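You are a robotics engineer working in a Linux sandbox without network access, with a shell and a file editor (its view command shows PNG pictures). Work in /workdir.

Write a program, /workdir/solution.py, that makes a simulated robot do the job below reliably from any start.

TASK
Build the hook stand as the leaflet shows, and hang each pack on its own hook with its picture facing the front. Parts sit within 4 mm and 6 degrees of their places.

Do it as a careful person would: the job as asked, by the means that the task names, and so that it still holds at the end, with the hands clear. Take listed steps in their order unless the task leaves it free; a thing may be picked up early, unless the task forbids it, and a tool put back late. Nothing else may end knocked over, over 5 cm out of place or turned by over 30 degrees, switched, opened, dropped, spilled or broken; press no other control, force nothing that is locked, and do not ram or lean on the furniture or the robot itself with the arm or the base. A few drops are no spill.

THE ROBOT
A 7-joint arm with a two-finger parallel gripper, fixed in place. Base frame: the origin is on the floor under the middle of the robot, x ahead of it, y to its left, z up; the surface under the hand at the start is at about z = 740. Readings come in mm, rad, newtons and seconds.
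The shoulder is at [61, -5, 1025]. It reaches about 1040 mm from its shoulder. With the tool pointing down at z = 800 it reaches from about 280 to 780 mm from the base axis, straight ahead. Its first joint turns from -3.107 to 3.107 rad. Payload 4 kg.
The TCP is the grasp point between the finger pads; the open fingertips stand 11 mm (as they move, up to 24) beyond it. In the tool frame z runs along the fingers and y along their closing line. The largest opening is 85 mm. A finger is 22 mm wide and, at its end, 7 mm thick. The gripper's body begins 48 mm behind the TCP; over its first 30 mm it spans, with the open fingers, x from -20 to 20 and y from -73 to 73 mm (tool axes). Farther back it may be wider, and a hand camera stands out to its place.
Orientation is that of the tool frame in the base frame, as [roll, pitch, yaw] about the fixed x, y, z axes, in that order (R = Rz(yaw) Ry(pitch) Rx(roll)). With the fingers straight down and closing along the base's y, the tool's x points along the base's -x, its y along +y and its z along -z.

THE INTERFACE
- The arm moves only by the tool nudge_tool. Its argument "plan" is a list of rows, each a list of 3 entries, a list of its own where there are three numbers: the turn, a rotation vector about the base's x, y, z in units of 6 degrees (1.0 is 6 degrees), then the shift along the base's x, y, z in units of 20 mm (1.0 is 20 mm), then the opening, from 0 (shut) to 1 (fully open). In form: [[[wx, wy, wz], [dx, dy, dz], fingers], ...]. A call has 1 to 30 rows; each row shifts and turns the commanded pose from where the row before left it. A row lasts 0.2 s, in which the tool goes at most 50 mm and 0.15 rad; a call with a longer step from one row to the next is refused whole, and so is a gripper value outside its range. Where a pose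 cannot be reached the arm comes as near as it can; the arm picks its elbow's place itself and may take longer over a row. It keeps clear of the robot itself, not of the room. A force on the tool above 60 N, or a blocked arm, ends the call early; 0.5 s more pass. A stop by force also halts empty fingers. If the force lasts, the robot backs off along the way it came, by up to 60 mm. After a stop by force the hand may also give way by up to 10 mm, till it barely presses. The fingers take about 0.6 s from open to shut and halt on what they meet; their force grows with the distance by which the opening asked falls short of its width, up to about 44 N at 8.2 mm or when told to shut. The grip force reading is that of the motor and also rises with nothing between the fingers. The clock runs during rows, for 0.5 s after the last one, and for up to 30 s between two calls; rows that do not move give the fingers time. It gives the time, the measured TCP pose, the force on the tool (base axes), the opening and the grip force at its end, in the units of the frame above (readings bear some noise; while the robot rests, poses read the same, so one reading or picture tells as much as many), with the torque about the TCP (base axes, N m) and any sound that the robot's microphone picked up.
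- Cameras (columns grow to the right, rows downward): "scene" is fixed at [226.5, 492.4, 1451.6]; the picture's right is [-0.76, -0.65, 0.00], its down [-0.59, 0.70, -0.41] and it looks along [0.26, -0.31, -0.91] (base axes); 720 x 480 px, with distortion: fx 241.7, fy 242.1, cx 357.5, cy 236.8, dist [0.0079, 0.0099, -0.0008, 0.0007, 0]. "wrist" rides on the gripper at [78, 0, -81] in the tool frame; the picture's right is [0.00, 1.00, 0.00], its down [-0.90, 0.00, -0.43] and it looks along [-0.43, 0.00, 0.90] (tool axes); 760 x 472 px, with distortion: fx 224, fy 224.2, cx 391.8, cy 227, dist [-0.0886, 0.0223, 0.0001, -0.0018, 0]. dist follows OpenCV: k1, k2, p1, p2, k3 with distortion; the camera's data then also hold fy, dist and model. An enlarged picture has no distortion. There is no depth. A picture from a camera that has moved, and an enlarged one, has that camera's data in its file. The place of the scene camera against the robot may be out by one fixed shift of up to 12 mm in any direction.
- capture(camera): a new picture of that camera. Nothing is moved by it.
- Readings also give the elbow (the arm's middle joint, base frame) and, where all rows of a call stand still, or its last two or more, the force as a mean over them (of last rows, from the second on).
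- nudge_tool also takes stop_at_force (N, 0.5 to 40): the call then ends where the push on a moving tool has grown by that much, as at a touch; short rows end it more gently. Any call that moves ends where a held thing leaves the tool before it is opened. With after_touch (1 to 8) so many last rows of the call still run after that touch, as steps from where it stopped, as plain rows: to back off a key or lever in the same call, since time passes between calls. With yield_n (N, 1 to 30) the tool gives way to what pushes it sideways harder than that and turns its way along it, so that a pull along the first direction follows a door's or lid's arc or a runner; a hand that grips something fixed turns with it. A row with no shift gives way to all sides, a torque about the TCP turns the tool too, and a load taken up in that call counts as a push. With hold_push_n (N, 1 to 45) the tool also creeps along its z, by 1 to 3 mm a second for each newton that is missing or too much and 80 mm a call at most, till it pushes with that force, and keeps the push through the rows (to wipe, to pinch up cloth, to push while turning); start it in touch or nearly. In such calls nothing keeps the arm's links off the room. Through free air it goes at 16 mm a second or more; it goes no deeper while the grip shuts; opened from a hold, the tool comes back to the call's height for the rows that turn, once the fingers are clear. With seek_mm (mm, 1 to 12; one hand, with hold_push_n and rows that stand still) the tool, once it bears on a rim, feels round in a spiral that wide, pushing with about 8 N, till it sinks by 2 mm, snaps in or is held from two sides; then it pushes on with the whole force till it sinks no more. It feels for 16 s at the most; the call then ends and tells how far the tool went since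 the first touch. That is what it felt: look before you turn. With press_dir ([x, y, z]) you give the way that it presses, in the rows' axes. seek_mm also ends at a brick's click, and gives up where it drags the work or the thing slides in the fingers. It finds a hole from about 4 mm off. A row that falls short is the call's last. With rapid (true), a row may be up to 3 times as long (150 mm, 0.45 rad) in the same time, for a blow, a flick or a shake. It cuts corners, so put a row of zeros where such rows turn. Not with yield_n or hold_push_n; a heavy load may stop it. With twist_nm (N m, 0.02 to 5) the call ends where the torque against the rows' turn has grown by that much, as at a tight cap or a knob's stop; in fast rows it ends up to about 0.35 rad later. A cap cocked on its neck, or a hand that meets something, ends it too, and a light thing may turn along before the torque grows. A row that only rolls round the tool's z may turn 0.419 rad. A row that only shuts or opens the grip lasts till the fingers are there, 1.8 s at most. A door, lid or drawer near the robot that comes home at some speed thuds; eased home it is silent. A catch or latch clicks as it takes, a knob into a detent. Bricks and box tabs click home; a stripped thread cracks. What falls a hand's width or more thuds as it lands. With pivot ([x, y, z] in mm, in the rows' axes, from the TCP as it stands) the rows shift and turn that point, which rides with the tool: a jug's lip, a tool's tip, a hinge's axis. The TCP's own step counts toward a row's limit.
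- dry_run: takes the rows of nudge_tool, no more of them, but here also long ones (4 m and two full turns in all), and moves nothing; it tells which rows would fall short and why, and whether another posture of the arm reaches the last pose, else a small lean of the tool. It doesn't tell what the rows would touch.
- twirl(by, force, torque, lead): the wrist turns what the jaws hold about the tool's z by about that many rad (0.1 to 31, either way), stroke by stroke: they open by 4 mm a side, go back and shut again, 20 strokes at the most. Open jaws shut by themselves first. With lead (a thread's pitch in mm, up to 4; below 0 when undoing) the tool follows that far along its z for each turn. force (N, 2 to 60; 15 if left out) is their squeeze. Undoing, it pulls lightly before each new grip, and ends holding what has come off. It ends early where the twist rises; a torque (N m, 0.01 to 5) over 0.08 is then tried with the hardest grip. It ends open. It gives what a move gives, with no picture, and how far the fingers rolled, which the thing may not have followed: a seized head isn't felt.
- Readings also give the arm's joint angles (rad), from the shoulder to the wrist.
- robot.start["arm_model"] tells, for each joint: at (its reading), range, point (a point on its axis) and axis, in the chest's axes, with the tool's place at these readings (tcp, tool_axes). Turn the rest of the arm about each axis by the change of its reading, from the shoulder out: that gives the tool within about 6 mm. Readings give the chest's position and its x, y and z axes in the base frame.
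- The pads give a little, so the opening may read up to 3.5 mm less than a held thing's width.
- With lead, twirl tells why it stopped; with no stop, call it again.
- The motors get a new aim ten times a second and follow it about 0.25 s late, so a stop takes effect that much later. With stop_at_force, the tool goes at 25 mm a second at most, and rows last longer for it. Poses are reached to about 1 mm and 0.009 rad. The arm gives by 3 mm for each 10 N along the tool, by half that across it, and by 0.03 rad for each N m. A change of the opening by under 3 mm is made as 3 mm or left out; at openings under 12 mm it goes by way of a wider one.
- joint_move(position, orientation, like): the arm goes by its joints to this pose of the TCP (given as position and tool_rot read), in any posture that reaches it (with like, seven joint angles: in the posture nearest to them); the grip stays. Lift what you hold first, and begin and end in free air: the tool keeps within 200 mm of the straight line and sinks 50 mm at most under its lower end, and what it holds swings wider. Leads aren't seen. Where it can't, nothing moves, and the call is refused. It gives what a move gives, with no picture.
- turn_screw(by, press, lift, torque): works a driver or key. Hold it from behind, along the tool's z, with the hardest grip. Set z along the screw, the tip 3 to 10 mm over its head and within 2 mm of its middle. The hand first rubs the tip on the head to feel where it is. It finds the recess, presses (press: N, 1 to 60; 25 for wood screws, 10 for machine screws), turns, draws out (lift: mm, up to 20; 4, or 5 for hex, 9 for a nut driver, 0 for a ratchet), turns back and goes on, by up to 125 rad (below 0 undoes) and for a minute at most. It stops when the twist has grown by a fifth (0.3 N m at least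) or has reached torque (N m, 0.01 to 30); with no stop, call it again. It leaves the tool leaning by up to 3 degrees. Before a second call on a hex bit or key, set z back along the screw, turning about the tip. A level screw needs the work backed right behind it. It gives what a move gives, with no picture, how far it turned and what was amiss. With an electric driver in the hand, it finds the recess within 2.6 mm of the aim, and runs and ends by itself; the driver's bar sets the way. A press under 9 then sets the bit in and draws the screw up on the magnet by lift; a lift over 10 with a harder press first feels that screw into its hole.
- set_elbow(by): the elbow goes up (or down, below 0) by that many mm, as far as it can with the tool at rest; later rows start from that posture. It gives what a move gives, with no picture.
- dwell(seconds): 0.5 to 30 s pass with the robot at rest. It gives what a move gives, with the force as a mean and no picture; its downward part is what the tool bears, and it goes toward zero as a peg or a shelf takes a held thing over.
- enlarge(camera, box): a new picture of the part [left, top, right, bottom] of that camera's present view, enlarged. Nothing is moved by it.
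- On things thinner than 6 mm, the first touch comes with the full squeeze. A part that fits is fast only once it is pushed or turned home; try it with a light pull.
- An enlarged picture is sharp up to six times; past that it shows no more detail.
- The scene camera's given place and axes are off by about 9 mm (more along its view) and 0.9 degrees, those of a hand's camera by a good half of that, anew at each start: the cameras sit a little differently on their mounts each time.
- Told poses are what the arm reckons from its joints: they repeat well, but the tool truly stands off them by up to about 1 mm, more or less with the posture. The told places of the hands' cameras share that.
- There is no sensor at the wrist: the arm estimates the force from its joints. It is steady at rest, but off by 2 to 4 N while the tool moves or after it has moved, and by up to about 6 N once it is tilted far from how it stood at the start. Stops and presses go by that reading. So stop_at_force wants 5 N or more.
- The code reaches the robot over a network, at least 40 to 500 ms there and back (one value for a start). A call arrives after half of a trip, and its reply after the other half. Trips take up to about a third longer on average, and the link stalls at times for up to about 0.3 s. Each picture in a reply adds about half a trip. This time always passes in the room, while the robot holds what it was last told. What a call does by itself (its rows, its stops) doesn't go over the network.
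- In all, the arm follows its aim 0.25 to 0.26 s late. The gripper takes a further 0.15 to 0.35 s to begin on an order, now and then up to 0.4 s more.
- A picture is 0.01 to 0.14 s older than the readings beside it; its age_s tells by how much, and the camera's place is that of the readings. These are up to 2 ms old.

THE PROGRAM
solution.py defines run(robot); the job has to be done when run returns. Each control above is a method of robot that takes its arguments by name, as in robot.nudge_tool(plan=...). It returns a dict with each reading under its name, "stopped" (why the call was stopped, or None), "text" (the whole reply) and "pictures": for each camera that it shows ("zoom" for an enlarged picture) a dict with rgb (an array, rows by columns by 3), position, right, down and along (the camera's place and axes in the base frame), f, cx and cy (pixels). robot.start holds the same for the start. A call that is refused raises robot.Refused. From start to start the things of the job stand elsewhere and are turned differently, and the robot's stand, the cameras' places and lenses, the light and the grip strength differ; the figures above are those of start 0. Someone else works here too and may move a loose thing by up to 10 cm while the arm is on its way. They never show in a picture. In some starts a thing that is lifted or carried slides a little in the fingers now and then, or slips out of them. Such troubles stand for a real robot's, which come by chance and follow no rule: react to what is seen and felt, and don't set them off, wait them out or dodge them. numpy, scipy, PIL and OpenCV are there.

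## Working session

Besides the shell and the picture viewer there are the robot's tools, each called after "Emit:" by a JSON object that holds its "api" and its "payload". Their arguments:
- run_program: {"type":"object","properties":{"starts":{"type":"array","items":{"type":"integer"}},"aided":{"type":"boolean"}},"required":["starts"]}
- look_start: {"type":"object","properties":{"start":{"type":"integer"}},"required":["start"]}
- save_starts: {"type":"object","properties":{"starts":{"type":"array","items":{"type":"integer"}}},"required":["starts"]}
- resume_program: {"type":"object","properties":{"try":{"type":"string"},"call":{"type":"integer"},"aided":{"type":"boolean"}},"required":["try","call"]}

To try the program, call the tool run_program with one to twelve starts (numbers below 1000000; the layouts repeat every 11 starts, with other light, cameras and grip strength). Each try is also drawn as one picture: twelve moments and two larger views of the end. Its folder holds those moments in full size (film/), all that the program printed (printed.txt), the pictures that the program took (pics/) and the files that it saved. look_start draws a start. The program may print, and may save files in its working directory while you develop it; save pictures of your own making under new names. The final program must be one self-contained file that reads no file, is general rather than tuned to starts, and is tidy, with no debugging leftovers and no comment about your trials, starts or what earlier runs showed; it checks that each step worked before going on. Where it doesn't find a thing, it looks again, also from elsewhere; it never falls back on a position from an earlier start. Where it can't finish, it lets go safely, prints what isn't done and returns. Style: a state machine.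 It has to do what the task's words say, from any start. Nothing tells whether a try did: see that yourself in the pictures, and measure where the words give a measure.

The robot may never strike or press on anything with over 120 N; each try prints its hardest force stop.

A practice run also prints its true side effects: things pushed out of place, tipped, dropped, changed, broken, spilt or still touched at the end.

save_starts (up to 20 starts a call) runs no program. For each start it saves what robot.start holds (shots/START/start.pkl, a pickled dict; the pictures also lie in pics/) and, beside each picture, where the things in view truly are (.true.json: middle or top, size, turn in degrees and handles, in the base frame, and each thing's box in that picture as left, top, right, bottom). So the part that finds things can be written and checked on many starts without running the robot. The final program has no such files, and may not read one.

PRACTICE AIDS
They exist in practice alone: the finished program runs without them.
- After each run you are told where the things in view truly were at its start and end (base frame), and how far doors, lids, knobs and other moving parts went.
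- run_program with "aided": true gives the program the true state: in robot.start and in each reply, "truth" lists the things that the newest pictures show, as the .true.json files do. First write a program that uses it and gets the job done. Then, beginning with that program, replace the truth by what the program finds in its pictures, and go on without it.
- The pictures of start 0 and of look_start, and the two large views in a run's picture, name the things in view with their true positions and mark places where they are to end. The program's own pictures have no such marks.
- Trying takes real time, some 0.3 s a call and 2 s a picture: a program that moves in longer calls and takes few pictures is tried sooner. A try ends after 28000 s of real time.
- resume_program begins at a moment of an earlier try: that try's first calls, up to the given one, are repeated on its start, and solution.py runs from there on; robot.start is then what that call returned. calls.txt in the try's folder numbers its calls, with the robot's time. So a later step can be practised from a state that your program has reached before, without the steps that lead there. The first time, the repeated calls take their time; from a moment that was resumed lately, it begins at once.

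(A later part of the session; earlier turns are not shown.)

View /workdir/v/a.png

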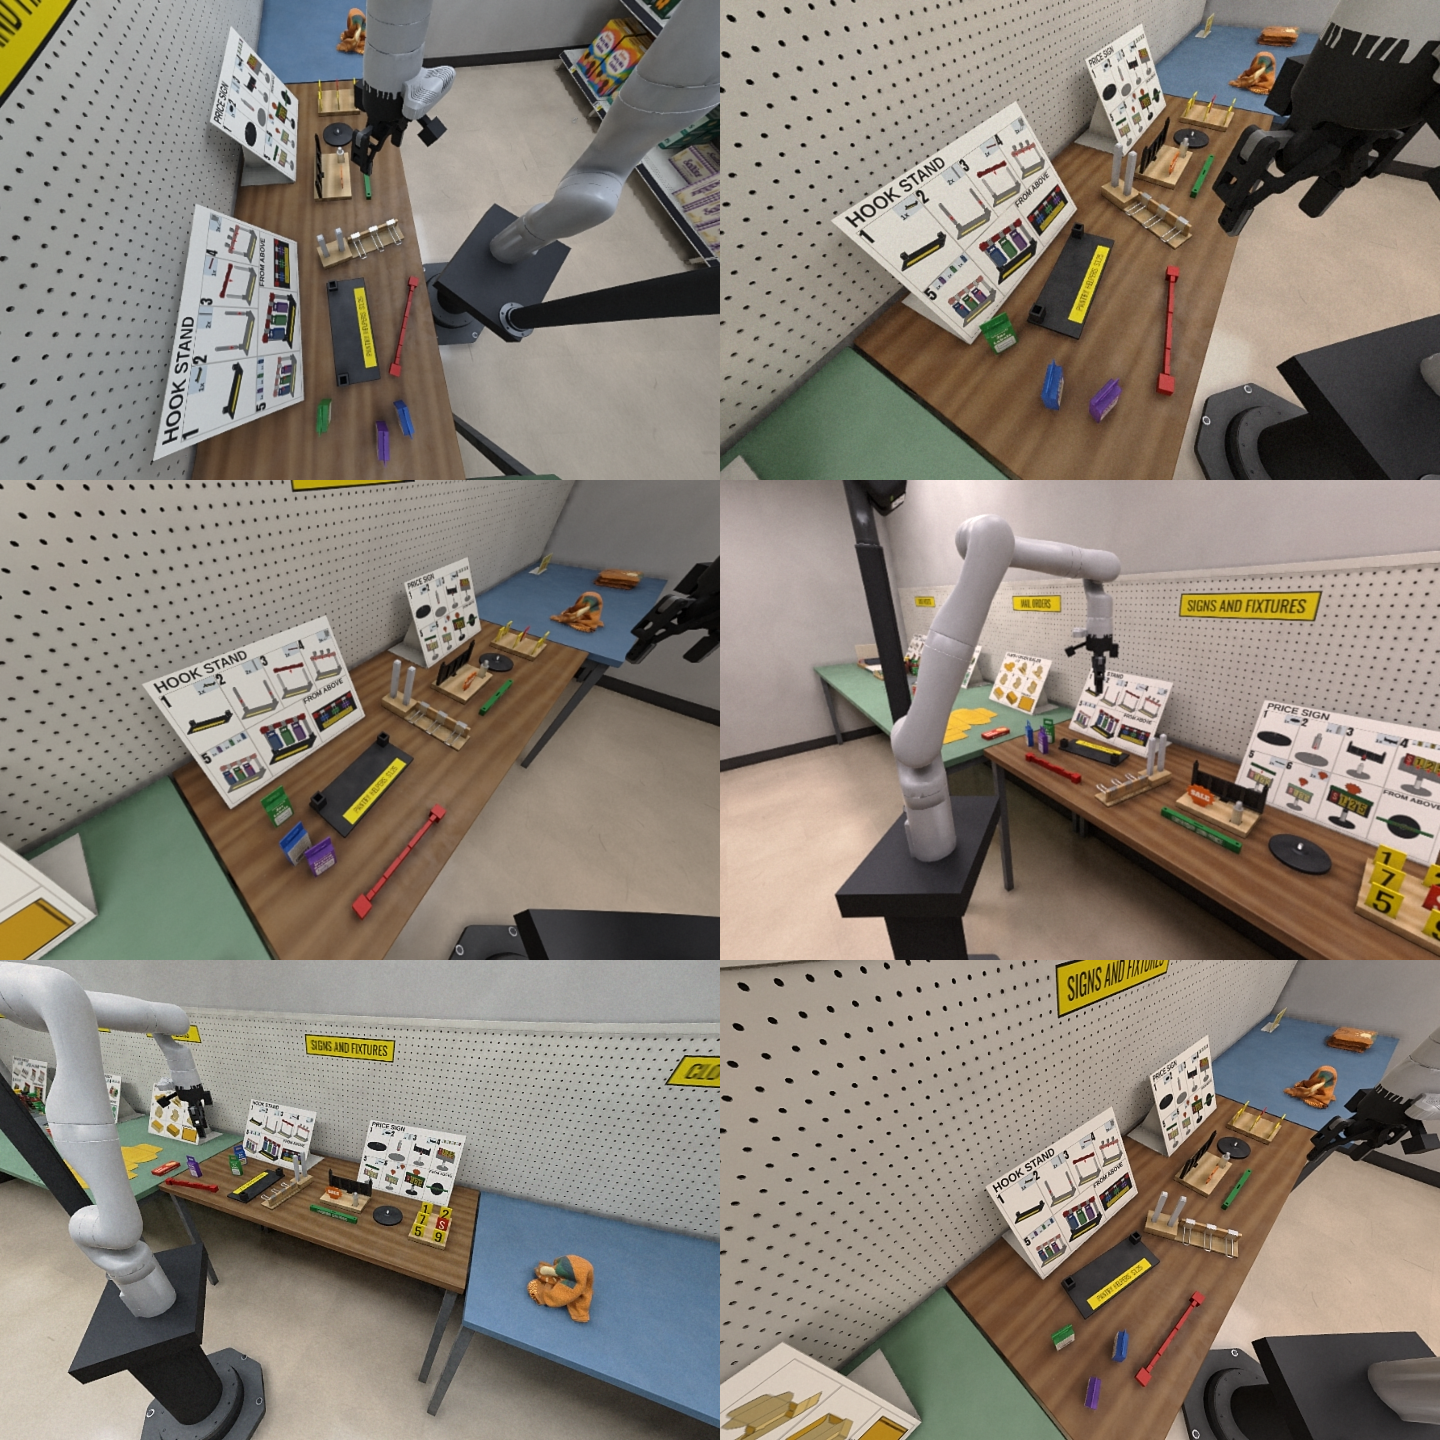

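View /workdir/v/b.png

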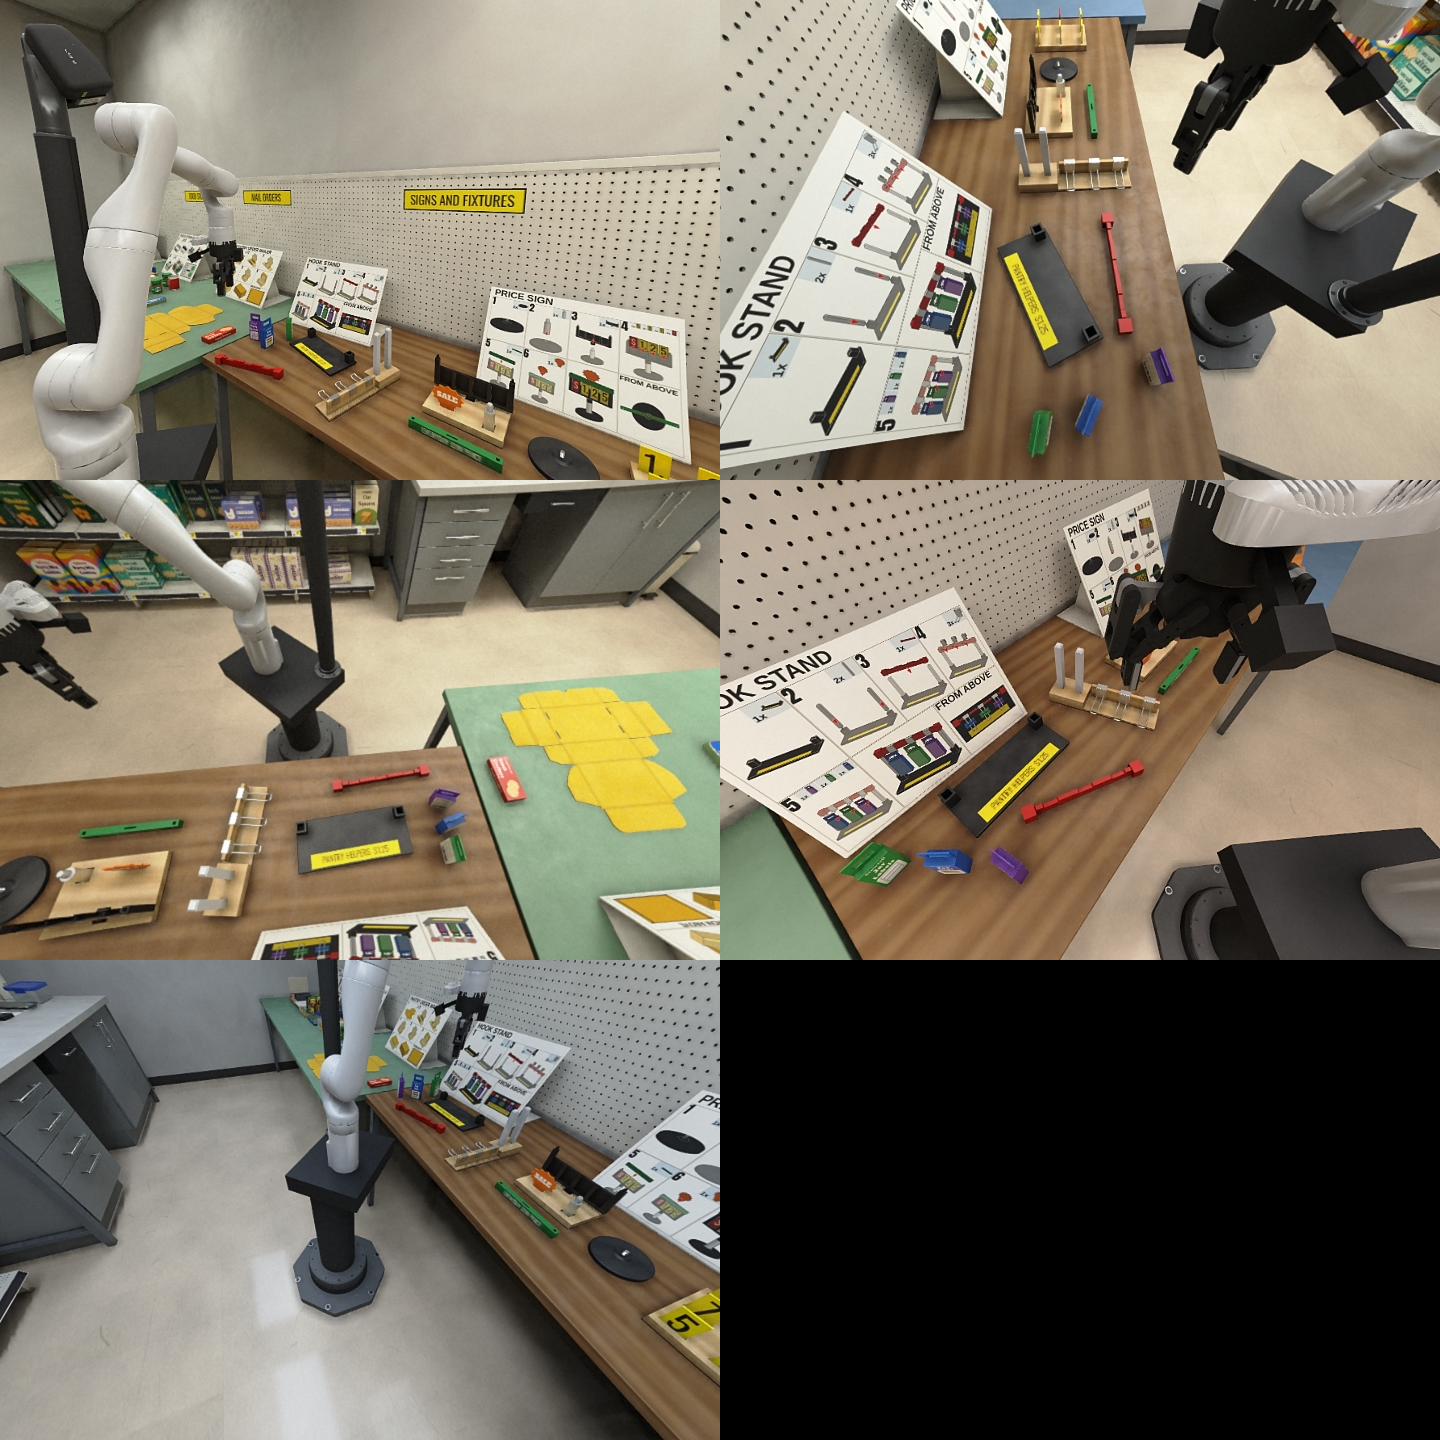

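```bash
cd /workdir; python3 -c "
import pickle,json
import numpy as np
for i in range(6,11):
    s=pickle.load(open(f'shots/{i}/start.pkl','rb'))
    P=s['pictures']
    print('=====',i,s['position'],s['tool_rot'],s['joint angles'],s['chest position'], P['scene']['position'], P['scene']['along'],P['scene']['f'],P['wrist']['f'],P['wrist']['rgb'].shape)
    t={}
    for c in ['scene','wrist']:
        for th in json.load(open(f'shots/{i}/pics/000_{c}.true.json'))['things']:
            t[(th['name'],tuple(th.get('centre',th.get('top',[]))))]=th
    for k in sorted(t):
        th=t[k]
        print('   ',{a:b for a,b in th.items() if a not in ('box',)})
for i in range(11):
    s=pickle.load(open(f'shots/{i}/start.pkl','rb'))
    w=s['pictures']['wrist']
    print(i,w['f'],w['fy'],w['cx'],w['cy'],w['dist'],w['position']-np.array(s['position']),w['along'],w['right'])
"
```

```text
===== 6 [145.6, 436.1, 1018.4] [3.141, 0.0, -3.141] [1.325, 0.351, -0.072, 1.517, 0.024, 1.272, 1.744] [-0.1, -0.1, 1024.8] [ 403.9 -475.8 1311.2] [ 0.1545  0.978  -0.1399] 293.7 224.0 (472, 760, 3)
    {'name': 'bag clip pack', 'centre': [238.0, 580.0, 792.0], 'size': [46.0, 22.0, 104.0], 'yaw': 52.0, 'tilt': 0, 'foot_top_z': [740.0, 844.0]}
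    {'name': 'crossbar', 'centre': [197.0, 435.0, 752.0], 'size': [254.0, 24.0, 25.0], 'yaw': -30.0, 'tilt': 0, 'foot_top_z': [740.0, 765.0]}
    {'name': 'drying sachet pack', 'centre': [189.0, 640.0, 792.0], 'size': [46.0, 22.0, 104.0], 'yaw': -32.0, 'tilt': 0, 'foot_top_z': [740.0, 844.0]}
    {'name': 'jar label pack', 'centre': [316.0, 626.0, 792.0], 'size': [46.0, 22.0, 104.0], 'yaw': -90.0, 'tilt': 0, 'foot_top_z': [740.0, 844.0]}
    {'name': 'loop hook', 'centre': [441.0, 226.0, 771.0], 'size': [26.0, 76.0, 32.0], 'yaw': -149.0, 'tilt': 1, 'foot_top_z': [754.0, 788.0]}
    {'name': 'loop hook', 'centre': [491.0, 256.0, 771.0], 'size': [26.0, 76.0, 32.0], 'yaw': -149.0, 'tilt': 1, 'foot_top_z': [754.0, 788.0]}
    {'name': 'loop hook', 'centre': [540.0, 286.0, 771.0], 'size': [26.0, 76.0, 32.0], 'yaw': -149.0, 'tilt': 1, 'foot_top_z': [754.0, 788.0]}
    {'name': 'snack box', 'centre': [40.0, 684.0, 750.0], 'size': [115.0, 52.0, 20.0], 'yaw': 48.0, 'tilt': 0, 'foot_top_z': [740.0, 760.0]}
    {'name': 'square post', 'centre': [592.0, 301.0, 823.0], 'size': [15.0, 15.0, 150.0], 'yaw': -59.0, 'tilt': 0, 'foot_top_z': [748.0, 898.0]}
    {'name': 'square post', 'centre': [633.0, 326.0, 823.0], 'size': [15.0, 15.0, 150.0], 'yaw': -59.0, 'tilt': 0, 'foot_top_z': [748.0, 898.0]}
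    {'name': 'stand foot', 'centre': [434.0, 487.0, 761.0], 'size': [260.0, 110.0, 42.0], 'yaw': -58.0, 'tilt': 0, 'foot_top_z': [740.0, 782.0]}
    {'name': 'yellow mailer right inner wall', 'centre': [-136.0, 650.0, 741.0], 'handles': [[-119.0, 634.0, 741.0]], 'moves': 'turns', 'axis': [-0.71, -0.71, 0.0], 'pivot': [-158.0, 672.0, 741.0], 'now': 0.0, 'shut_open': [90.0, 0.0]}
===== 7 [289.6, 357.1, 1059.4] [-3.139, 0.0, -3.142] [0.983, 0.281, -0.019, 1.484, 0.007, 1.379, 2.14] [0.1, 0.1, 1024.6] [ 228.2  641.1 1293.1] [ 0.3299 -0.3581 -0.8734] 289.1 224.0 (472, 760, 3)
    {'name': 'bag clip pack', 'centre': [199.0, 650.0, 792.0], 'size': [46.0, 22.0, 104.0], 'yaw': -75.0, 'tilt': 0, 'foot_top_z': [740.0, 844.0]}
    {'name': 'crossbar', 'centre': [322.0, 426.0, 752.0], 'size': [254.0, 24.0, 25.0], 'yaw': -43.0, 'tilt': 0, 'foot_top_z': [740.0, 765.0]}
    {'name': 'drying sachet pack', 'centre': [159.0, 528.0, 792.0], 'size': [46.0, 22.0, 104.0], 'yaw': -34.0, 'tilt': 0, 'foot_top_z': [740.0, 844.0]}
    {'name': 'hook block', 'centre': [542.0, 305.0, 762.0], 'size': [265.0, 65.0, 45.0], 'yaw': -134.0, 'tilt': 0, 'foot_top_z': [740.0, 785.0]}
    {'name': 'jar label pack', 'centre': [237.0, 712.0, 792.0], 'size': [46.0, 22.0, 104.0], 'yaw': -56.0, 'tilt': 0, 'foot_top_z': [740.0, 844.0]}
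    {'name': 'loop hook', 'centre': [460.0, 240.0, 771.0], 'size': [26.0, 76.0, 32.0], 'yaw': -134.0, 'tilt': 1, 'foot_top_z': [754.0, 788.0]}
    {'name': 'loop hook', 'centre': [501.0, 282.0, 771.0], 'size': [26.0, 76.0, 32.0], 'yaw': -134.0, 'tilt': 1, 'foot_top_z': [754.0, 788.0]}
    {'name': 'loop hook', 'centre': [541.0, 323.0, 771.0], 'size': [26.0, 76.0, 32.0], 'yaw': -134.0, 'tilt': 1, 'foot_top_z': [754.0, 788.0]}
    {'name': 'square post', 'centre': [587.0, 351.0, 823.0], 'size': [15.0, 15.0, 150.0], 'yaw': -44.0, 'tilt': 0, 'foot_top_z': [748.0, 898.0]}
    {'name': 'square post', 'centre': [621.0, 385.0, 823.0], 'size': [15.0, 15.0, 150.0], 'yaw': -44.0, 'tilt': 0, 'foot_top_z': [748.0, 898.0]}
    {'name': 'stand foot', 'centre': [395.0, 550.0, 761.0], 'size': [260.0, 110.0, 42.0], 'yaw': 160.0, 'tilt': 0, 'foot_top_z': [740.0, 782.0]}
===== 8 [459.2, 33.7, 1023.0] [3.14, 0.002, -3.141] [2.283, -0.719, 1.531, 1.679, 0.719, 1.513, 2.328] [-0.0, 0.0, 1025.0] [ 389.5  641.7 1453.9] [-0.4271 -0.3381 -0.8386] 279.0 224.0 (472, 760, 3)
    {'name': 'bag clip pack', 'centre': [139.0, 727.0, 792.0], 'size': [46.0, 22.0, 104.0], 'yaw': -30.0, 'tilt': 0, 'foot_top_z': [740.0, 844.0]}
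    {'name': 'crossbar', 'centre': [143.0, 537.0, 752.0], 'size': [254.0, 24.0, 25.0], 'yaw': 140.0, 'tilt': 0, 'foot_top_z': [740.0, 765.0]}
    {'name': 'drying sachet pack', 'centre': [101.0, 686.0, 792.0], 'size': [46.0, 22.0, 104.0], 'yaw': -64.0, 'tilt': 0, 'foot_top_z': [740.0, 844.0]}
    {'name': 'fitting block', 'centre': [687.0, 249.0, 749.0], 'size': [190.0, 125.0, 19.0], 'yaw': -45.0, 'tilt': 0, 'foot_top_z': [740.0, 759.0]}
    {'name': 'jar label pack', 'centre': [186.0, 759.0, 792.0], 'size': [46.0, 22.0, 104.0], 'yaw': -134.0, 'tilt': 0, 'foot_top_z': [740.0, 844.0]}
    {'name': 'loop hook', 'centre': [378.0, 329.0, 771.0], 'size': [26.0, 76.0, 32.0], 'yaw': -143.0, 'tilt': 1, 'foot_top_z': [754.0, 788.0]}
    {'name': 'loop hook', 'centre': [424.0, 363.0, 771.0], 'size': [26.0, 76.0, 32.0], 'yaw': -143.0, 'tilt': 1, 'foot_top_z': [754.0, 788.0]}
    {'name': 'loop hook', 'centre': [471.0, 398.0, 771.0], 'size': [26.0, 76.0, 32.0], 'yaw': -143.0, 'tilt': 1, 'foot_top_z': [754.0, 788.0]}
    {'name': 'sale flash', 'centre': [634.0, 252.0, 783.0], 'size': [84.0, 3.0, 73.0], 'yaw': -45.0, 'tilt': 0, 'foot_top_z': [747.0, 820.0]}
    {'name': 'sign foot', 'centre': [808.0, 86.0, 756.0], 'size': [120.0, 120.0, 32.0], 'yaw': -45.0, 'tilt': 0, 'foot_top_z': [740.0, 772.0]}
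    {'name': 'sign frame', 'centre': [716.0, 277.0, 799.0], 'size': [201.0, 24.0, 108.0], 'yaw': -45.0, 'tilt': 0, 'foot_top_z': [745.0, 853.0]}
    {'name': 'sign stem', 'centre': [705.0, 182.0, 781.0], 'size': [24.0, 24.0, 72.0], 'yaw': 135.0, 'tilt': 0, 'foot_top_z': [745.0, 817.0]}
    {'name': 'square post', 'centre': [520.0, 419.0, 823.0], 'size': [15.0, 15.0, 150.0], 'yaw': -53.0, 'tilt': 0, 'foot_top_z': [748.0, 898.0]}
    {'name': 'square post', 'centre': [558.0, 448.0, 823.0], 'size': [15.0, 15.0, 150.0], 'yaw': -53.0, 'tilt': 0, 'foot_top_z': [748.0, 898.0]}
    {'name': 'stand foot', 'centre': [297.0, 571.0, 761.0], 'size': [260.0, 110.0, 42.0], 'yaw': 138.0, 'tilt': 0, 'foot_top_z': [740.0, 782.0]}
    {'name': 'top rail', 'centre': [602.0, 164.0, 751.0], 'size': [207.0, 16.0, 22.0], 'yaw': -45.0, 'tilt': 0, 'foot_top_z': [740.0, 762.0]}
===== 9 [256.3, 381.3, 1084.2] [-3.14, -0.002, 3.141] [1.136, 0.281, 0.063, 1.403, -0.017, 1.461, 2.066] [-0.1, -0.1, 1024.8] [  65.2  498.3 1294.7] [ 0.6129 -0.0713 -0.7869] 277.2 224.0 (472, 760, 3)
    {'name': 'bag clip pack', 'centre': [177.0, 695.0, 792.0], 'size': [46.0, 22.0, 104.0], 'yaw': -95.0, 'tilt': 0, 'foot_top_z': [740.0, 844.0]}
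    {'name': 'crossbar', 'centre': [286.0, 463.0, 752.0], 'size': [254.0, 24.0, 25.0], 'yaw': -72.0, 'tilt': 0, 'foot_top_z': [740.0, 765.0]}
    {'name': 'drying sachet pack', 'centre': [161.0, 598.0, 792.0], 'size': [46.0, 22.0, 104.0], 'yaw': -128.0, 'tilt': 0, 'foot_top_z': [740.0, 844.0]}
    {'name': 'hook block', 'centre': [506.0, 390.0, 762.0], 'size': [265.0, 65.0, 45.0], 'yaw': -116.0, 'tilt': 0, 'foot_top_z': [740.0, 785.0]}
    {'name': 'jar label pack', 'centre': [184.0, 799.0, 792.0], 'size': [46.0, 22.0, 104.0], 'yaw': -41.0, 'tilt': 0, 'foot_top_z': [740.0, 844.0]}
    {'name': 'loop hook', 'centre': [448.0, 303.0, 771.0], 'size': [26.0, 76.0, 32.0], 'yaw': -116.0, 'tilt': 1, 'foot_top_z': [754.0, 788.0]}
    {'name': 'loop hook', 'centre': [473.0, 355.0, 771.0], 'size': [26.0, 76.0, 32.0], 'yaw': -116.0, 'tilt': 1, 'foot_top_z': [754.0, 788.0]}
    {'name': 'loop hook', 'centre': [499.0, 407.0, 771.0], 'size': [26.0, 76.0, 32.0], 'yaw': -116.0, 'tilt': 1, 'foot_top_z': [754.0, 788.0]}
    {'name': 'square post', 'centre': [534.0, 448.0, 823.0], 'size': [15.0, 15.0, 150.0], 'yaw': -26.0, 'tilt': 0, 'foot_top_z': [748.0, 898.0]}
    {'name': 'square post', 'centre': [556.0, 491.0, 823.0], 'size': [15.0, 15.0, 150.0], 'yaw': -26.0, 'tilt': 0, 'foot_top_z': [748.0, 898.0]}
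    {'name': 'stand foot', 'centre': [349.0, 614.0, 761.0], 'size': [260.0, 110.0, 42.0], 'yaw': -45.0, 'tilt': 0, 'foot_top_z': [740.0, 782.0]}
===== 10 [297.1, 351.5, 1022.7] [3.14, 0.002, 3.142] [0.97, 0.298, -0.005, 1.58, 0.002, 1.262, 2.166] [-0.2, -0.0, 1024.9] [ 392.7 -633.7 1297. ] [-0.294   0.6574 -0.6938] 269.4 224.0 (472, 760, 3)
    {'name': 'bag clip pack', 'centre': [141.0, 578.0, 792.0], 'size': [46.0, 22.0, 104.0], 'yaw': -10.0, 'tilt': 0, 'foot_top_z': [740.0, 844.0]}
    {'name': 'crossbar', 'centre': [205.0, 389.0, 752.0], 'size': [254.0, 24.0, 25.0], 'yaw': 151.0, 'tilt': 0, 'foot_top_z': [740.0, 765.0]}
    {'name': 'drying sachet pack', 'centre': [67.0, 570.0, 792.0], 'size': [46.0, 22.0, 104.0], 'yaw': 112.0, 'tilt': 0, 'foot_top_z': [740.0, 844.0]}
    {'name': 'hook block', 'centre': [473.0, 235.0, 762.0], 'size': [265.0, 65.0, 45.0], 'yaw': -134.0, 'tilt': 0, 'foot_top_z': [740.0, 785.0]}
    {'name': 'jar label pack', 'centre': [210.0, 637.0, 792.0], 'size': [46.0, 22.0, 104.0], 'yaw': 71.0, 'tilt': 0, 'foot_top_z': [740.0, 844.0]}
    {'name': 'leaflet', 'centre': [435.0, 663.0, 873.0], 'size': [420.0, 193.0, 265.0], 'yaw': -39.0, 'tilt': 0, 'foot_top_z': [740.0, 1005.0]}
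    {'name': 'loop hook', 'centre': [391.0, 169.0, 771.0], 'size': [26.0, 76.0, 32.0], 'yaw': -134.0, 'tilt': 1, 'foot_top_z': [754.0, 788.0]}
    {'name': 'loop hook', 'centre': [431.0, 211.0, 771.0], 'size': [26.0, 76.0, 32.0], 'yaw': -134.0, 'tilt': 1, 'foot_top_z': [754.0, 788.0]}
    {'name': 'loop hook', 'centre': [471.0, 253.0, 771.0], 'size': [26.0, 76.0, 32.0], 'yaw': -134.0, 'tilt': 1, 'foot_top_z': [754.0, 788.0]}
    {'name': 'square post', 'centre': [517.0, 282.0, 823.0], 'size': [15.0, 15.0, 150.0], 'yaw': -44.0, 'tilt': 0, 'foot_top_z': [748.0, 898.0]}
    {'name': 'square post', 'centre': [550.0, 316.0, 823.0], 'size': [15.0, 15.0, 150.0], 'yaw': -44.0, 'tilt': 0, 'foot_top_z': [748.0, 898.0]}
    {'name': 'stand foot', 'centre': [324.0, 491.0, 761.0], 'size': [260.0, 110.0, 42.0], 'yaw': -42.0, 'tilt': 0, 'foot_top_z': [740.0, 782.0]}
0 224.0 224.2 391.8 227.0 [-0.0886  0.0223  0.0001 -0.0018  0.    ] [-78.4   0.5  81.4] [ 0.4285  0.0014 -0.9036] [-1.9e-03  1.0e+00  8.0e-04]
1 224.0 224.2 391.8 227.0 [-0.0886  0.0223  0.0001 -0.0018  0.    ] [-76.5   0.   82. ] [ 0.4295  0.0021 -0.9031] [-0.003  1.     0.001]
2 224.0 224.2 391.8 227.0 [-0.0886  0.0223  0.0001 -0.0018  0.    ] [-77.6  -0.4  81.6] [ 4.321e-01 -5.000e-04 -9.019e-01] [ 2.e-04  1.e+00 -5.e-04]
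3 224.0 224.2 391.8 227.0 [-0.0886  0.0223  0.0001 -0.0018  0.    ] [-76.7   0.5  81.7] [ 4.308e-01 -1.000e-04 -9.025e-01] [4.e-04 1.e+00 1.e-04]
4 224.0 224.2 391.8 227.0 [-0.0886  0.0223  0.0001 -0.0018  0.    ] [-77.2   0.5  81.9] [ 0.4312  0.0013 -0.9023] [5.0e-04 1.0e+00 1.6e-03]
5 224.0 224.2 391.8 227.0 [-0.0886  0.0223  0.0001 -0.0018  0.    ] [-77.4   0.   81.6] [ 0.4305  0.0018 -0.9026] [-4.0e-04  1.0e+00  1.8e-03]
6 224.0 224.2 391.8 227.0 [-0.0886  0.0223  0.0001 -0.0018  0.    ] [-77.5  -0.8  82.2] [ 4.303e-01  6.000e-04 -9.027e-01] [-7.e-04  1.e+00  4.e-04]
7 224.0 224.2 391.8 227.0 [-0.0886  0.0223  0.0001 -0.0018  0.    ] [-77.3   0.7  81.6] [ 4.296e-01 -4.000e-04 -9.030e-01] [ 2.e-04  1.e+00 -3.e-04]
8 224.0 224.2 391.8 227.0 [-0.0886  0.0223  0.0001 -0.0018  0.    ] [-76.2   0.2  81.8] [ 0.4319  0.0026 -0.9019] [4.e-04 1.e+00 3.e-03]
9 224.0 224.2 391.8 227.0 [-0.0886  0.0223  0.0001 -0.0018  0.    ] [-77.3   0.   81.9] [ 0.4282 -0.0016 -0.9037] [ 3.0e-04  1.0e+00 -1.6e-03]
10 224.0 224.2 391.8 227.0 [-0.0886  0.0223  0.0001 -0.0018  0.    ] [-76.3   0.2  81.7] [ 0.4329  0.001  -0.9015] [9.0e-04 1.0e+00 1.6e-03]
```

Emit:
{"api": "look_start", "payload": {"start": 7}}

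```text
time_s: 0.0
position: [289.6, 357.1, 1059.4]
tool_rot: [-3.139, 0.0, -3.142]
force: [0.0, 0.0, 0.0]
wrist_torque: [0.0, 0.0, 0.0]
grip_width: 85.3
finger_force: 0.1
joint angles: [0.983, 0.281, -0.019, 1.484, 0.007, 1.379, 2.14]
elbow: [128.9, 94.1, 1429.1]
chest position: [0.1, 0.1, 1024.6]
chest axes: [[1.0, 0.0, 0.0], [0.0, 1.0, 0.0], [0.0, 0.0, 1.0]]
pictures: runs/002_start7/pics/000_scene.png, runs/002_start7/pics/000_wrist.png
```

View /workdir/runs/002_start7/pics/000_scene.png

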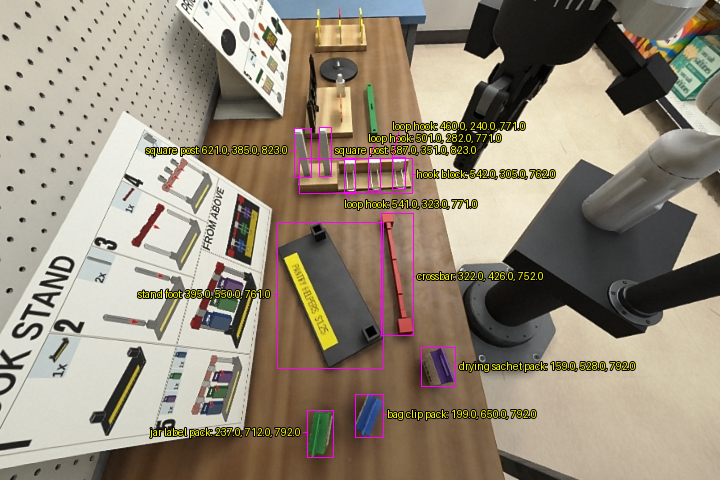

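View /workdir/runs/002_start7/pics/000_wrist.png

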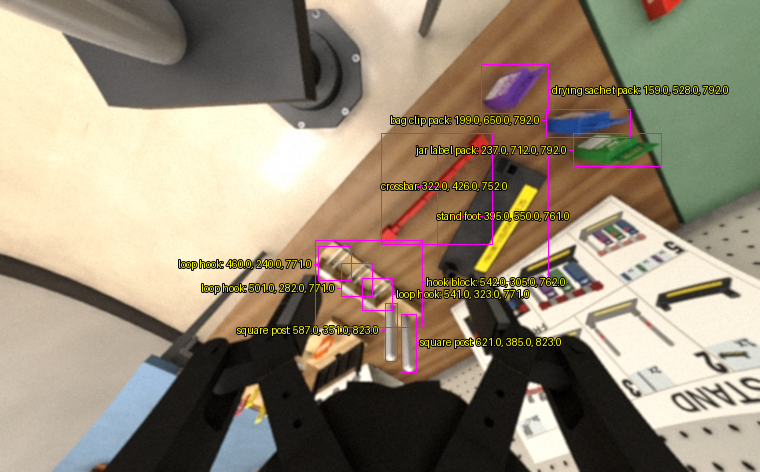

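```bash
mkdir -p /workdir/dev; cd /workdir; cat > dev/base.py <<'EOF'
import math, pickle
import numpy as np
import cv2
from scipy.spatial.transform import Rotation as Rot

def Rz(a):
    c,s=math.cos(a),math.sin(a); return np.array([[c,-s,0],[s,c,0],[0,0,1.]])
def down(yaw, lean=0.0):
    """tool down; yaw = direction the camera looks toward (tool -x). lean>0 tips fingers forward."""
    R=Rz(yaw)@np.diag([-1.,1,-1])
    return R@Rot.from_rotvec([0,lean,0]).as_matrix().T if lean else R

class Arm:
    def __init__(s,robot):
        s.r=robot; s.grip=1.0; s.take(robot.start); s.n=0
    def take(s,rep):
        s.rep=rep
        if 'position' in rep:
            s.p=np.array(rep['position'],float); s.R=Rot.from_euler('xyz',rep['tool_rot']).as_matrix()
        if 'truth' in rep: s.truth=rep['truth']
        return rep
    def rows(s,p0,R0,p1,R1,step=40.,rstep=0.13,grip=None):
        g=s.grip if grip is None else grip
        d=np.array(p1,float)-p0; w=Rot.from_matrix(R1@R0.T).as_rotvec()
        n=max(1,int(math.ceil(max(np.linalg.norm(d)/step,np.linalg.norm(w)/rstep))))
        return [[list(map(float,w/n/math.radians(6))),list(map(float,d/n/20)),float(g)] for _ in range(n)]
    def go(s,p,R=None,step=40.,**kw):
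        R=s.R if R is None else R
        rows=s.rows(s.p,s.R,p,R,step)
        for i in range(0,len(rows),30):
            rep=s.take(s.r.nudge_tool(plan=rows[i:i+30],**kw))
            if rep['stopped']: print('stopped',rep['stopped']); break
        print('go',np.round(p,1),'err',np.round(s.p-p,1),np.round(Rot.from_matrix(s.R@R.T).as_rotvec(),4),'t',rep['time_s'],rep.get('joint angles'),list(rep.get('pictures',{}).keys()))
        return rep
    def look(s,target,dist,yaw,lean=0.):
        R=down(yaw,lean)
        al=R@np.array([-0.43,0,0.903]); c=np.array(target,float)-dist*al
        return s.go(c-R@np.array([78,0,-81.]),R)
def thing(truth,name):
    tt=truth['things'] if isinstance(truth,dict) else truth
    return [t for t in tt if t['name']==name]
def project(pic,P):
    P=np.atleast_2d(P)-pic['position']
    x=P@pic['right']; y=P@pic['down']; z=P@pic['along']
    x=x/z;y=y/z
    if pic.get('dist') is not None:
        k1,k2,p1,p2,k3=pic['dist']; r2=x*x+y*y; k=1+k1*r2+k2*r2*r2+k3*r2**3
        x,y=x*k+2*p1*x*y+p2*(r2+2*x*x), y*k+p1*(r2+2*y*y)+2*p2*x*y
    return np.stack([pic['f']*x+pic['cx'],pic.get('fy',pic['f'])*y+pic['cy']],1)
EOF
cat > dev/e1.py <<'EOF'
def run(robot):
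    a=Arm(robot)
    print(type(a.truth), a.truth)
    T=a.truth
    def zoom(P,w,name):
        rep=robot.capture(camera='wrist'); pic=rep['pictures']['wrist']
        u,v=project(pic,P)[0]
        box=[int(u-w/2),int(v-w*0.31),int(u+w/2),int(v+w*0.31)]
        try:
            r=robot.enlarge(camera='wrist',box=box)
        except robot.Refused as e:
            print('refused',e); return
        z=r['pictures']['zoom']
        print(name,box,{k:(v if k!='rgb' else v.shape) for k,v in z.items()}, r['text'])
        cv2.imwrite(name+'.png',z['rgb'][:,:,::-1])
    y=math.radians(45)
    rep=a.go([330,450,1080],down(y))
    print(rep['text'])
    a.go([330,450,1080],down(y,0.6))
    print(a.truth)
    L=thing(a.truth,'leaflet')
    c=np.array(L[0]['centre']) if L else np.array([520,660,873.])
    zoom(c,400,'leaf')
    u=np.array([1,-1,0])/1.414
    for i,k in enumerate([-130,0,130]):
        for j,h in enumerate([50,-60]):
            zoom(c+u*k+np.array([h*0.5,h*0.5,h]),170,f'leaf{i}{j}')
    f=thing(T,'stand foot')[0]
    cb=thing(T,'crossbar')[0]
    hk=thing(T,'loop hook')[1]
    a.look(cb['centre'],260,y); zoom(cb['centre'],260,'cb')
    d=np.array([math.cos(math.radians(cb['yaw'])),math.sin(math.radians(cb['yaw'])),0])
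    zoom(cb['centre']+d*100,100,'cb_end'); zoom(cb['centre'],100,'cb_mid')
    zoom(f['centre'],260,'foot')
    a.go(a.p+[0,0,120])
    a.look(hk['centre'],300,y); zoom(hk['centre'],260,'hooks');zoom(hk['centre'],100,'hook')
EOF
cat dev/base.py dev/e1.py > solution.py
```

```text
(no output)
```

Emit:
{"api": "run_program", "payload": {"starts": [7], "aided": true}}

```text
start 7: the program ran to its end; ended at 15 s after 31 calls; force stops 0; side effects: none; picture: runs/003_start7/film.png
truly, at the start (base frame, mm): stand foot middle [395.0, 550.0, 761.0], turned 160.0 degrees; square post middle [621.0, 385.0, 823.0], turned -44.0 degrees; square post middle [587.0, 351.0, 823.0], turned -44.0 degrees; crossbar middle [322.0, 426.0, 752.0], turned -43.0 degrees; loop hook middle [541.0, 323.0, 771.0], turned -134.0 degrees; bag clip pack middle [199.0, 650.0, 792.0], turned -75.0 degrees; loop hook middle [501.0, 282.0, 771.0], turned -134.0 degrees; jar label pack middle [237.0, 712.0, 792.0], turned -56.0 degrees; loop hook middle [460.0, 240.0, 771.0], turned -134.0 degrees; drying sachet pack middle [159.0, 528.0, 792.0], turned -34.0 degrees; hook block middle [542.0, 305.0, 762.0], turned -134.0 degrees
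truly, at the end (base frame, mm): stand foot middle [395.0, 550.0, 761.0], turned 160.0 degrees; square post middle [621.0, 385.0, 823.0], turned -44.0 degrees; square post middle [587.0, 351.0, 823.0], turned -44.0 degrees; crossbar middle [322.0, 426.0, 752.0], turned -43.0 degrees; loop hook middle [541.0, 323.0, 771.0], turned -134.0 degrees; bag clip pack middle [199.0, 650.0, 792.0], turned -75.0 degrees; loop hook middle [501.0, 282.0, 771.0], turned -134.0 degrees; jar label pack middle [237.0, 712.0, 792.0], turned -56.0 degrees; loop hook middle [460.0, 240.0, 771.0], turned -134.0 degrees; drying sachet pack middle [159.0, 528.0, 792.0], turned -34.0 degrees; hook block middle [542.0, 305.0, 762.0], turned -134.0 degrees; sale flash middle [705.0, 182.0, 783.0], turned -45.0 degrees; top rail middle [673.0, 93.0, 751.0], turned -45.0 degrees; sign frame middle [786.0, 206.0, 799.0], turned -45.0 degrees; fitting block middle [758.0, 178.0, 749.0], turned -45.0 degrees; sign stem middle [776.0, 111.0, 781.0], turned 135.0 degrees
f': 973.1, 'cx': 578.4, 'cy': 333.5, 'age_s': 0.053, 'rgb': (473, 760, 3)} 4.34 times; it has an f, cx and cy of its own
go [298.1 402.1 905.8] err [-0.3 -0.5  0. ] [-0.004   0.0017  0.0002] t 8.5 [0.918, 0.525, -0.175, 1.644, 0.105, 0.986, 2.8] []
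cb [261, 145, 521, 306] {'position': array([243.1, 348.5, 987.6]), 'right': array([-7.063e-01,  7.079e-01, -4.000e-04]), 'down': array([0.6398, 0.6386, 0.4277]), 'along': array([ 0.303 ,  0.3018, -0.904 ]), 'f': 629.1, 'cx': 380.8, 'cy': 240.7, 'age_s': 0.038, 'rgb': (473, 760, 3)} 2.81 times; it has an f, cx and cy of its own
cb_end [256, 198, 356, 260] {'position': array([243. , 348.5, 987.7]), 'right': array([-7.063e-01,  7.079e-01, -4.000e-04]), 'down': array([0.6395, 0.6384, 0.4283]), 'along': array([ 0.3035,  0.3022, -0.9037]), 'f': 1636.2, 'cx': 1021.5, 'cy': 221.1, 'age_s': 0.033, 'rgb': (473, 760, 3)} 7.30 times; it has an f, cx and cy of its own
cb_mid [341, 195, 441, 257] {'position': array([243. , 348.5, 987.8]), 'right': array([-7.063e-01,  7.079e-01, -4.000e-04]), 'down': array([0.6395, 0.6383, 0.4286]), 'along': array([ 0.3037,  0.3024, -0.9035]), 'f': 1693.4, 'cx': 385.4, 'cy': 243.5, 'age_s': 0.028, 'rgb': (473, 760, 3)} 7.56 times; it has an f, cx and cy of its own
foot [286, 237, 546, 398] {'position': array([243. , 348.5, 987.8]), 'right': array([-7.063e-01,  7.079e-01, -4.000e-04]), 'down': array([0.6395, 0.6383, 0.4286]), 'along': array([ 0.3036,  0.3024, -0.9036]), 'f': 603.4, 'cx': 305.0, 'cy': -26.9, 'age_s': 0.024, 'rgb': (473, 760, 3)} 2.69 times; it has an f, cx and cy of its own
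go [ 297.8  401.6 1025.8] err [ 0.2 -0.2  0.3] [ 0.0014 -0.0014 -0.002 ] t 11.8 [0.888, 0.41, -0.218, 1.415, 0.089, 1.328, 2.813] []
go [464.9 245.9 960.9] err [ 0.8  0.4 -0.5] [0.0011 0.004  0.0022] t 13.6 [0.112, 0.567, -0.695, 1.513, 0.374, 1.201, 3.063] []
hooks [261, 145, 521, 306] {'position': array([ 411. ,  192.8, 1042.4]), 'right': array([-0.7074,  0.7068,  0.0012]), 'down': array([0.6391, 0.6388, 0.4283]), 'along': array([ 0.3019,  0.3038, -0.9036]), 'f': 629.1, 'cx': 380.8, 'cy': 240.7, 'age_s': 0.038, 'rgb': (473, 760, 3)} 2.81 times; it has an f, cx and cy of its own
hook [341, 194, 441, 256] {'position': array([ 410.7,  192.9, 1042.6]), 'right': array([-7.075e-01,  7.067e-01,  7.000e-04]), 'down': array([0.6388, 0.6391, 0.4284]), 'along': array([ 0.3024,  0.3035, -0.9037]), 'f': 1691.4, 'cx': 385.9, 'cy': 251.3, 'age_s': 0.034, 'rgb': (473, 760, 3)} 7.55 times; it has an f, cx and cy of its own
```

```bash
cd /workdir; ls -R runs/003_start7 | head -80; cut -c1-600 runs/003_start7/printed.txt | head -40; cat runs/003_start7/calls.txt | head -20
```

```text
runs/003_start7:
calls.txt
cb.png
cb_end.png
cb_mid.png
film
film.png
foot.png
hook.png
hooks.png
leaf.png
leaf00.png
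leaf01.png
leaf10.png
leaf11.png
leaf20.png
leaf21.png
pics
printed.txt
solution.py

runs/003_start7/film:
00_0s.png
01_0s.png
02_5s.png
03_5s.png
04_5s.png
05_5s.png
06_10s.png
07_10s.png
08_10s.png
09_10s.png
10_15s.png
11_15s.png

runs/003_start7/pics:
000_scene.json
000_scene.png
000_wrist.json
000_wrist.png
003_wrist.json
003_wrist.png
004_zoom.json
004_zoom.png
005_wrist.json
005_wrist.png
006_zoom.json
006_zoom.png
007_wrist.json
007_wrist.png
008_zoom.json
008_zoom.png
009_wrist.json
009_wrist.png
011_zoom.json
011_zoom.png
012_wrist.json
012_wrist.png
013_zoom.json
013_zoom.png
014_wrist.json
014_wrist.png
015_zoom.json
015_zoom.png
016_wrist.json
016_wrist.png
017_zoom.json
017_zoom.png
019_wrist.json
019_wrist.png
020_zoom.json
020_zoom.png
021_wrist.json
021_wrist.png
022_zoom.json
022_zoom.png
023_wrist.json
023_wrist.png
024_zoom.json
024_zoom.png
<class 'list'> [{'name': 'stand foot', 'centre': [395.0, 550.0, 761.0], 'size': [260.0, 110.0, 42.0], 'yaw': 160.0, 'tilt': 0, 'foot_top_z': [740.0, 782.0]}, {'name': 'square post', 'centre': [621.0, 385.0, 823.0], 'size': [15.0, 15.0, 150.0], 'yaw': -44.0, 'tilt': 0, 'foot_top_z': [748.0, 898.0]}, {'name': 'square post', 'centre': [587.0, 351.0, 823.0], 'size': [15.0, 15.0, 150.0], 'yaw': -44.0, 'tilt': 0, 'foot_top_z': [748.0, 898.0]}, {'name': 'crossbar', 'centre': [322.0, 426.0, 752.0], 'size': [254.0, 24.0, 25.0], 'yaw': -43.0, 'tilt': 0, 'foot_top_z': [740.0, 765.0]}, {'name': 'loop hook
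go [ 330  450 1080] err [ 0.3 -0.1  0.3] [-0.0004 -0.0004  0.0022] t 2.0 [0.929, 0.534, -0.19, 1.04, 0.096, 1.576, 2.834] []
time_s: 2.0
position: [330.3, 449.9, 1080.3]
tool_rot: [-3.141, 0.0, -2.354]
force: [-1.9, 1.7, 2.4]
wrist_torque: [-0.39, -0.16, 0.08]
grip_width: 85.3
finger_force: 0.0
joint angles: [0.929, 0.534, -0.19, 1.04, 0.096, 1.576, 2.834]
elbow: [192.0, 168.1, 1387.0]
joints allow a turn about the tool's z of: [6.283, -0.349]
chest position: [0.1, 0.1, 1024.6]
chest axes: [[1.0, 0.0, 0.0], [0.0, 1.0, 0.0], [0.0, 0.0, 1.0]]
go [ 330  450 1080] err [-0.4  0.5 -0.8] [ 0.004   0.0025 -0.0006] t 3.6 [1.002, 0.154, -0.166, 1.763, 0.367, 0.689, 2.546] []
[{'name': 'stand foot', 'centre': [395.0, 550.0, 761.0], 'size': [260.0, 110.0, 42.0], 'yaw': 160.0, 'tilt': 0, 'foot_top_z': [740.0, 782.0]}, {'name': 'square post', 'centre': [621.0, 385.0, 823.0], 'size': [15.0, 15.0, 150.0], 'yaw': -44.0, 'tilt': 0, 'foot_top_z': [748.0, 898.0]}, {'name': 'square post', 'centre': [587.0, 351.0, 823.0], 'size': [15.0, 15.0, 150.0], 'yaw': -44.0, 'tilt': 0, 'foot_top_z': [748.0, 898.0]}, {'name': 'crossbar', 'centre': [322.0, 426.0, 752.0], 'size': [254.0, 24.0, 25.0], 'yaw': -43.0, 'tilt': 0, 'foot_top_z': [740.0, 765.0]}, {'name': 'loop hook', 'centre': [5
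leaf [206, 114, 606, 362] {'position': array([ 252. ,  373.6, 1103.6]), 'right': array([-0.7068,  0.7074,  0.0048]), 'down': array([0.3578, 0.3518, 0.865 ]), 'along': array([ 0.6102,  0.613 , -0.5018]), 'f': 390.5, 'cx': 348.8, 'cy': 215.0, 'age_s': 0.051, 'rgb': (473, 760, 3)} 1.74 times; it has an f, cx and cy of its own
leaf00 [378, 211, 548, 317] {'position': array([ 252.1,  373.6, 1103.5]), 'right': array([-0.7066,  0.7076,  0.0047]), 'down': array([0.3581, 0.352 , 0.8647]), 'along': array([ 0.6102,  0.6127, -0.5022]), 'f': 945.7, 'cx': 59.8, 'cy': 70.6, 'age_s': 0.023, 'rgb': (473, 760, 3)} 4.22 times; it has an f, cx and cy of its own
leaf01 [379, 153, 549, 258] {'position': array([ 252.1,  373.6, 1103.4]), 'right': array([-0.7066,  0.7076,  0.0047]), 'down': array([0.3583, 0.3522, 0.8646]), 'along': array([ 0.6102,  0.6126, -0.5024]), 'f': 951.3, 'cx': 54.6, 'cy': 333.1, 'age_s': 0.042, 'rgb': (473, 760, 3)} 4.25 times; it has an f, cx and cy of its own
leaf10 [321, 212, 491, 317] {'position': array([ 252.1,  373.6, 1103.4]), 'right': array([-0.7066,  0.7076,  0.0047]), 'down': array([0.3583, 0.3522, 0.8646]), 'along': array([ 0.6102,  0.6126, -0.5024]), 'f': 973.1, 'cx': 313.7, 'cy': 67.7, 'age_s': 0.027, 'rgb': (473, 760, 3)} 4.34 times; it has an f, cx and cy of its own
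leaf11 [322, 153, 492, 258] {'position': array([ 252.1,  373.6, 1103.4]), 'right': array([-0.7066,  0.7076,  0.0047]), 'down': array([0.3583, 0.3521, 0.8647]), 'along': array([ 0.6102,  0.6126, -0.5023]), 'f': 977.1, 'cx': 309.2, 'cy': 333.4, 'age_s': 0.022, 'rgb': (473, 760, 3)} 4.36 times; it has an f, cx and cy of its own
leaf20 [264, 212, 434, 318] {'position': array([ 252.1,  373.6, 1103.5]), 'right': array([-0.7066,  0.7076,  0.0047]), 'down': array([0.3583, 0.3521, 0.8647]), 'along': array([ 0.6102,  0.6126, -0.5023]), 'f': 962.4, 'cx': 572.4, 'cy': 66.2, 'age_s': 0.034, 'rgb': (473, 760, 3)} 4.30 times; it has an f, cx and cy of its own
leaf21 [263, 153, 433, 258] {'position': array([ 252.1,  373.6, 1103.5]), 'right': array([-0.7066,  0.7076,  0.0047]), 'down': array([0.3582, 0.3521, 0.8647]), 'along': array([ 0.6102,  0.6126, -0.5023]), 'f': 973.1, 'cx': 578.4, 'cy': 333.5, 'age_s': 0.053, 'rgb': (473, 760, 3)} 4.34 times; it has an f, cx and cy of its own
go [298.1 402.1 905.8] err [-0.3 -0.5  0. ] [-0.004   0.0017  0.0002] t 8.5 [0.918, 0.525, -0.175, 1.644, 0.105, 0.986, 2.8] []
cb [261, 145, 521, 306] {'position': array([243.1, 348.5, 987.6]), 'right': array([-7.063e-01,  7.079e-01, -4.000e-04]), 'down': array([0.6398, 0.6386, 0.4277]), 'along': array([ 0.303 ,  0.3018, -0.904 ]), 'f': 629.1, 'cx': 380.8, 'cy': 240.7, 'age_s': 0.038, 'rgb': (473, 760, 3)} 2.81 times; it has an f, cx and cy of its own
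cb_end [256, 198, 356, 260] {'position': array([243. , 348.5, 987.7]), 'right': array([-7.063e-01,  7.079e-01, -4.000e-04]), 'down': array([0.6395, 0.6384, 0.4283]), 'along': array([ 0.3035,  0.3022, -0.9037]), 'f': 1636.2, 'cx': 1021.5, 'cy': 221.1, 'age_s': 0.033, 'rgb': (473, 760, 3)} 7.30 times; it has an f, cx and cy of its own
cb_mid [341, 195, 441, 257] {'position': array([243. , 348.5, 987.8]), 'right': array([-7.063e-01,  7.079e-01, -4.000e-04]), 'down': array([0.6395, 0.6383, 0.4286]), 'along': array([ 0.3037,  0.3024, -0.9035]), 'f': 1693.4, 'cx': 385.4, 'cy': 243.5, 'age_s': 0.028, 'rgb': (473, 760, 3)} 7.56 times; it has an f, cx and cy of its own
foot [286, 237, 546, 398] {'position': array([243. , 348.5, 987.8]), 'right': array([-7.063e-01,  7.079e-01, -4.000e-04]), 'down': array([0.6395, 0.6383, 0.4286]), 'along': array([ 0.3036,  0.3024, -0.9036]), 'f': 603.4, 'cx': 305.0, 'cy': -26.9, 'age_s': 0.024, 'rgb': (473, 760, 3)} 2.69 times; it has an f, cx and cy of its own
go [ 297.8  401.6 1025.8] err [ 0.2 -0.2  0.3] [ 0.0014 -0.0014 -0.002 ] t 11.8 [0.888, 0.41, -0.218, 1.415, 0.089, 1.328, 2.813] []
go [464.9 245.9 960.9] err [ 0.8  0.4 -0.5] [0.0011 0.004  0.0022] t 13.6 [0.112, 0.567, -0.695, 1.513, 0.374, 1.201, 3.063] []
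hooks [261, 145, 521, 306] {'position': array([ 411. ,  192.8, 1042.4]), 'right': array([-0.7074,  0.7068,  0.0012]), 'down': array([0.6391, 0.6388, 0.4283]), 'along': array([ 0.3019,  0.3038, -0.9036]), 'f': 629.1, 'cx': 380.8, 'cy': 240.7, 'age_s': 0.038, 'rgb': (473, 760, 3)} 2.81 times; it has an f, cx and cy of its own
hook [341, 194, 441, 256] {'position': array([ 410.7,  192.9, 1042.6]), 'right': array([-7.075e-01,  7.067e-01,  7.000e-04]), 'down': array([0.6388, 0.6391, 0.4284]), 'along': array([ 0.3024,  0.3035, -0.9037]), 'f': 1691.4, 'cx': 385.9, 'cy': 251.3, 'age_s': 0.034, 'rgb': (473, 760, 3)} 7.55 times; it has an f, cx and cy of its own
1 2.0 s nudge_tool
2 3.6 s nudge_tool
3 3.8 s capture
4 4.0 s enlarge
5 4.2 s capture
6 4.5 s enlarge
7 4.7 s capture
8 4.9 s enlarge
9 5.2 s capture
10 5.4 s enlarge
11 5.6 s capture
12 5.8 s enlarge
13 6.1 s capture
14 6.3 s enlarge
15 6.6 s capture
16 6.8 s enlarge
17 8.5 s nudge_tool
18 8.7 s capture
19 8.9 s enlarge
20 9.1 s capture
```

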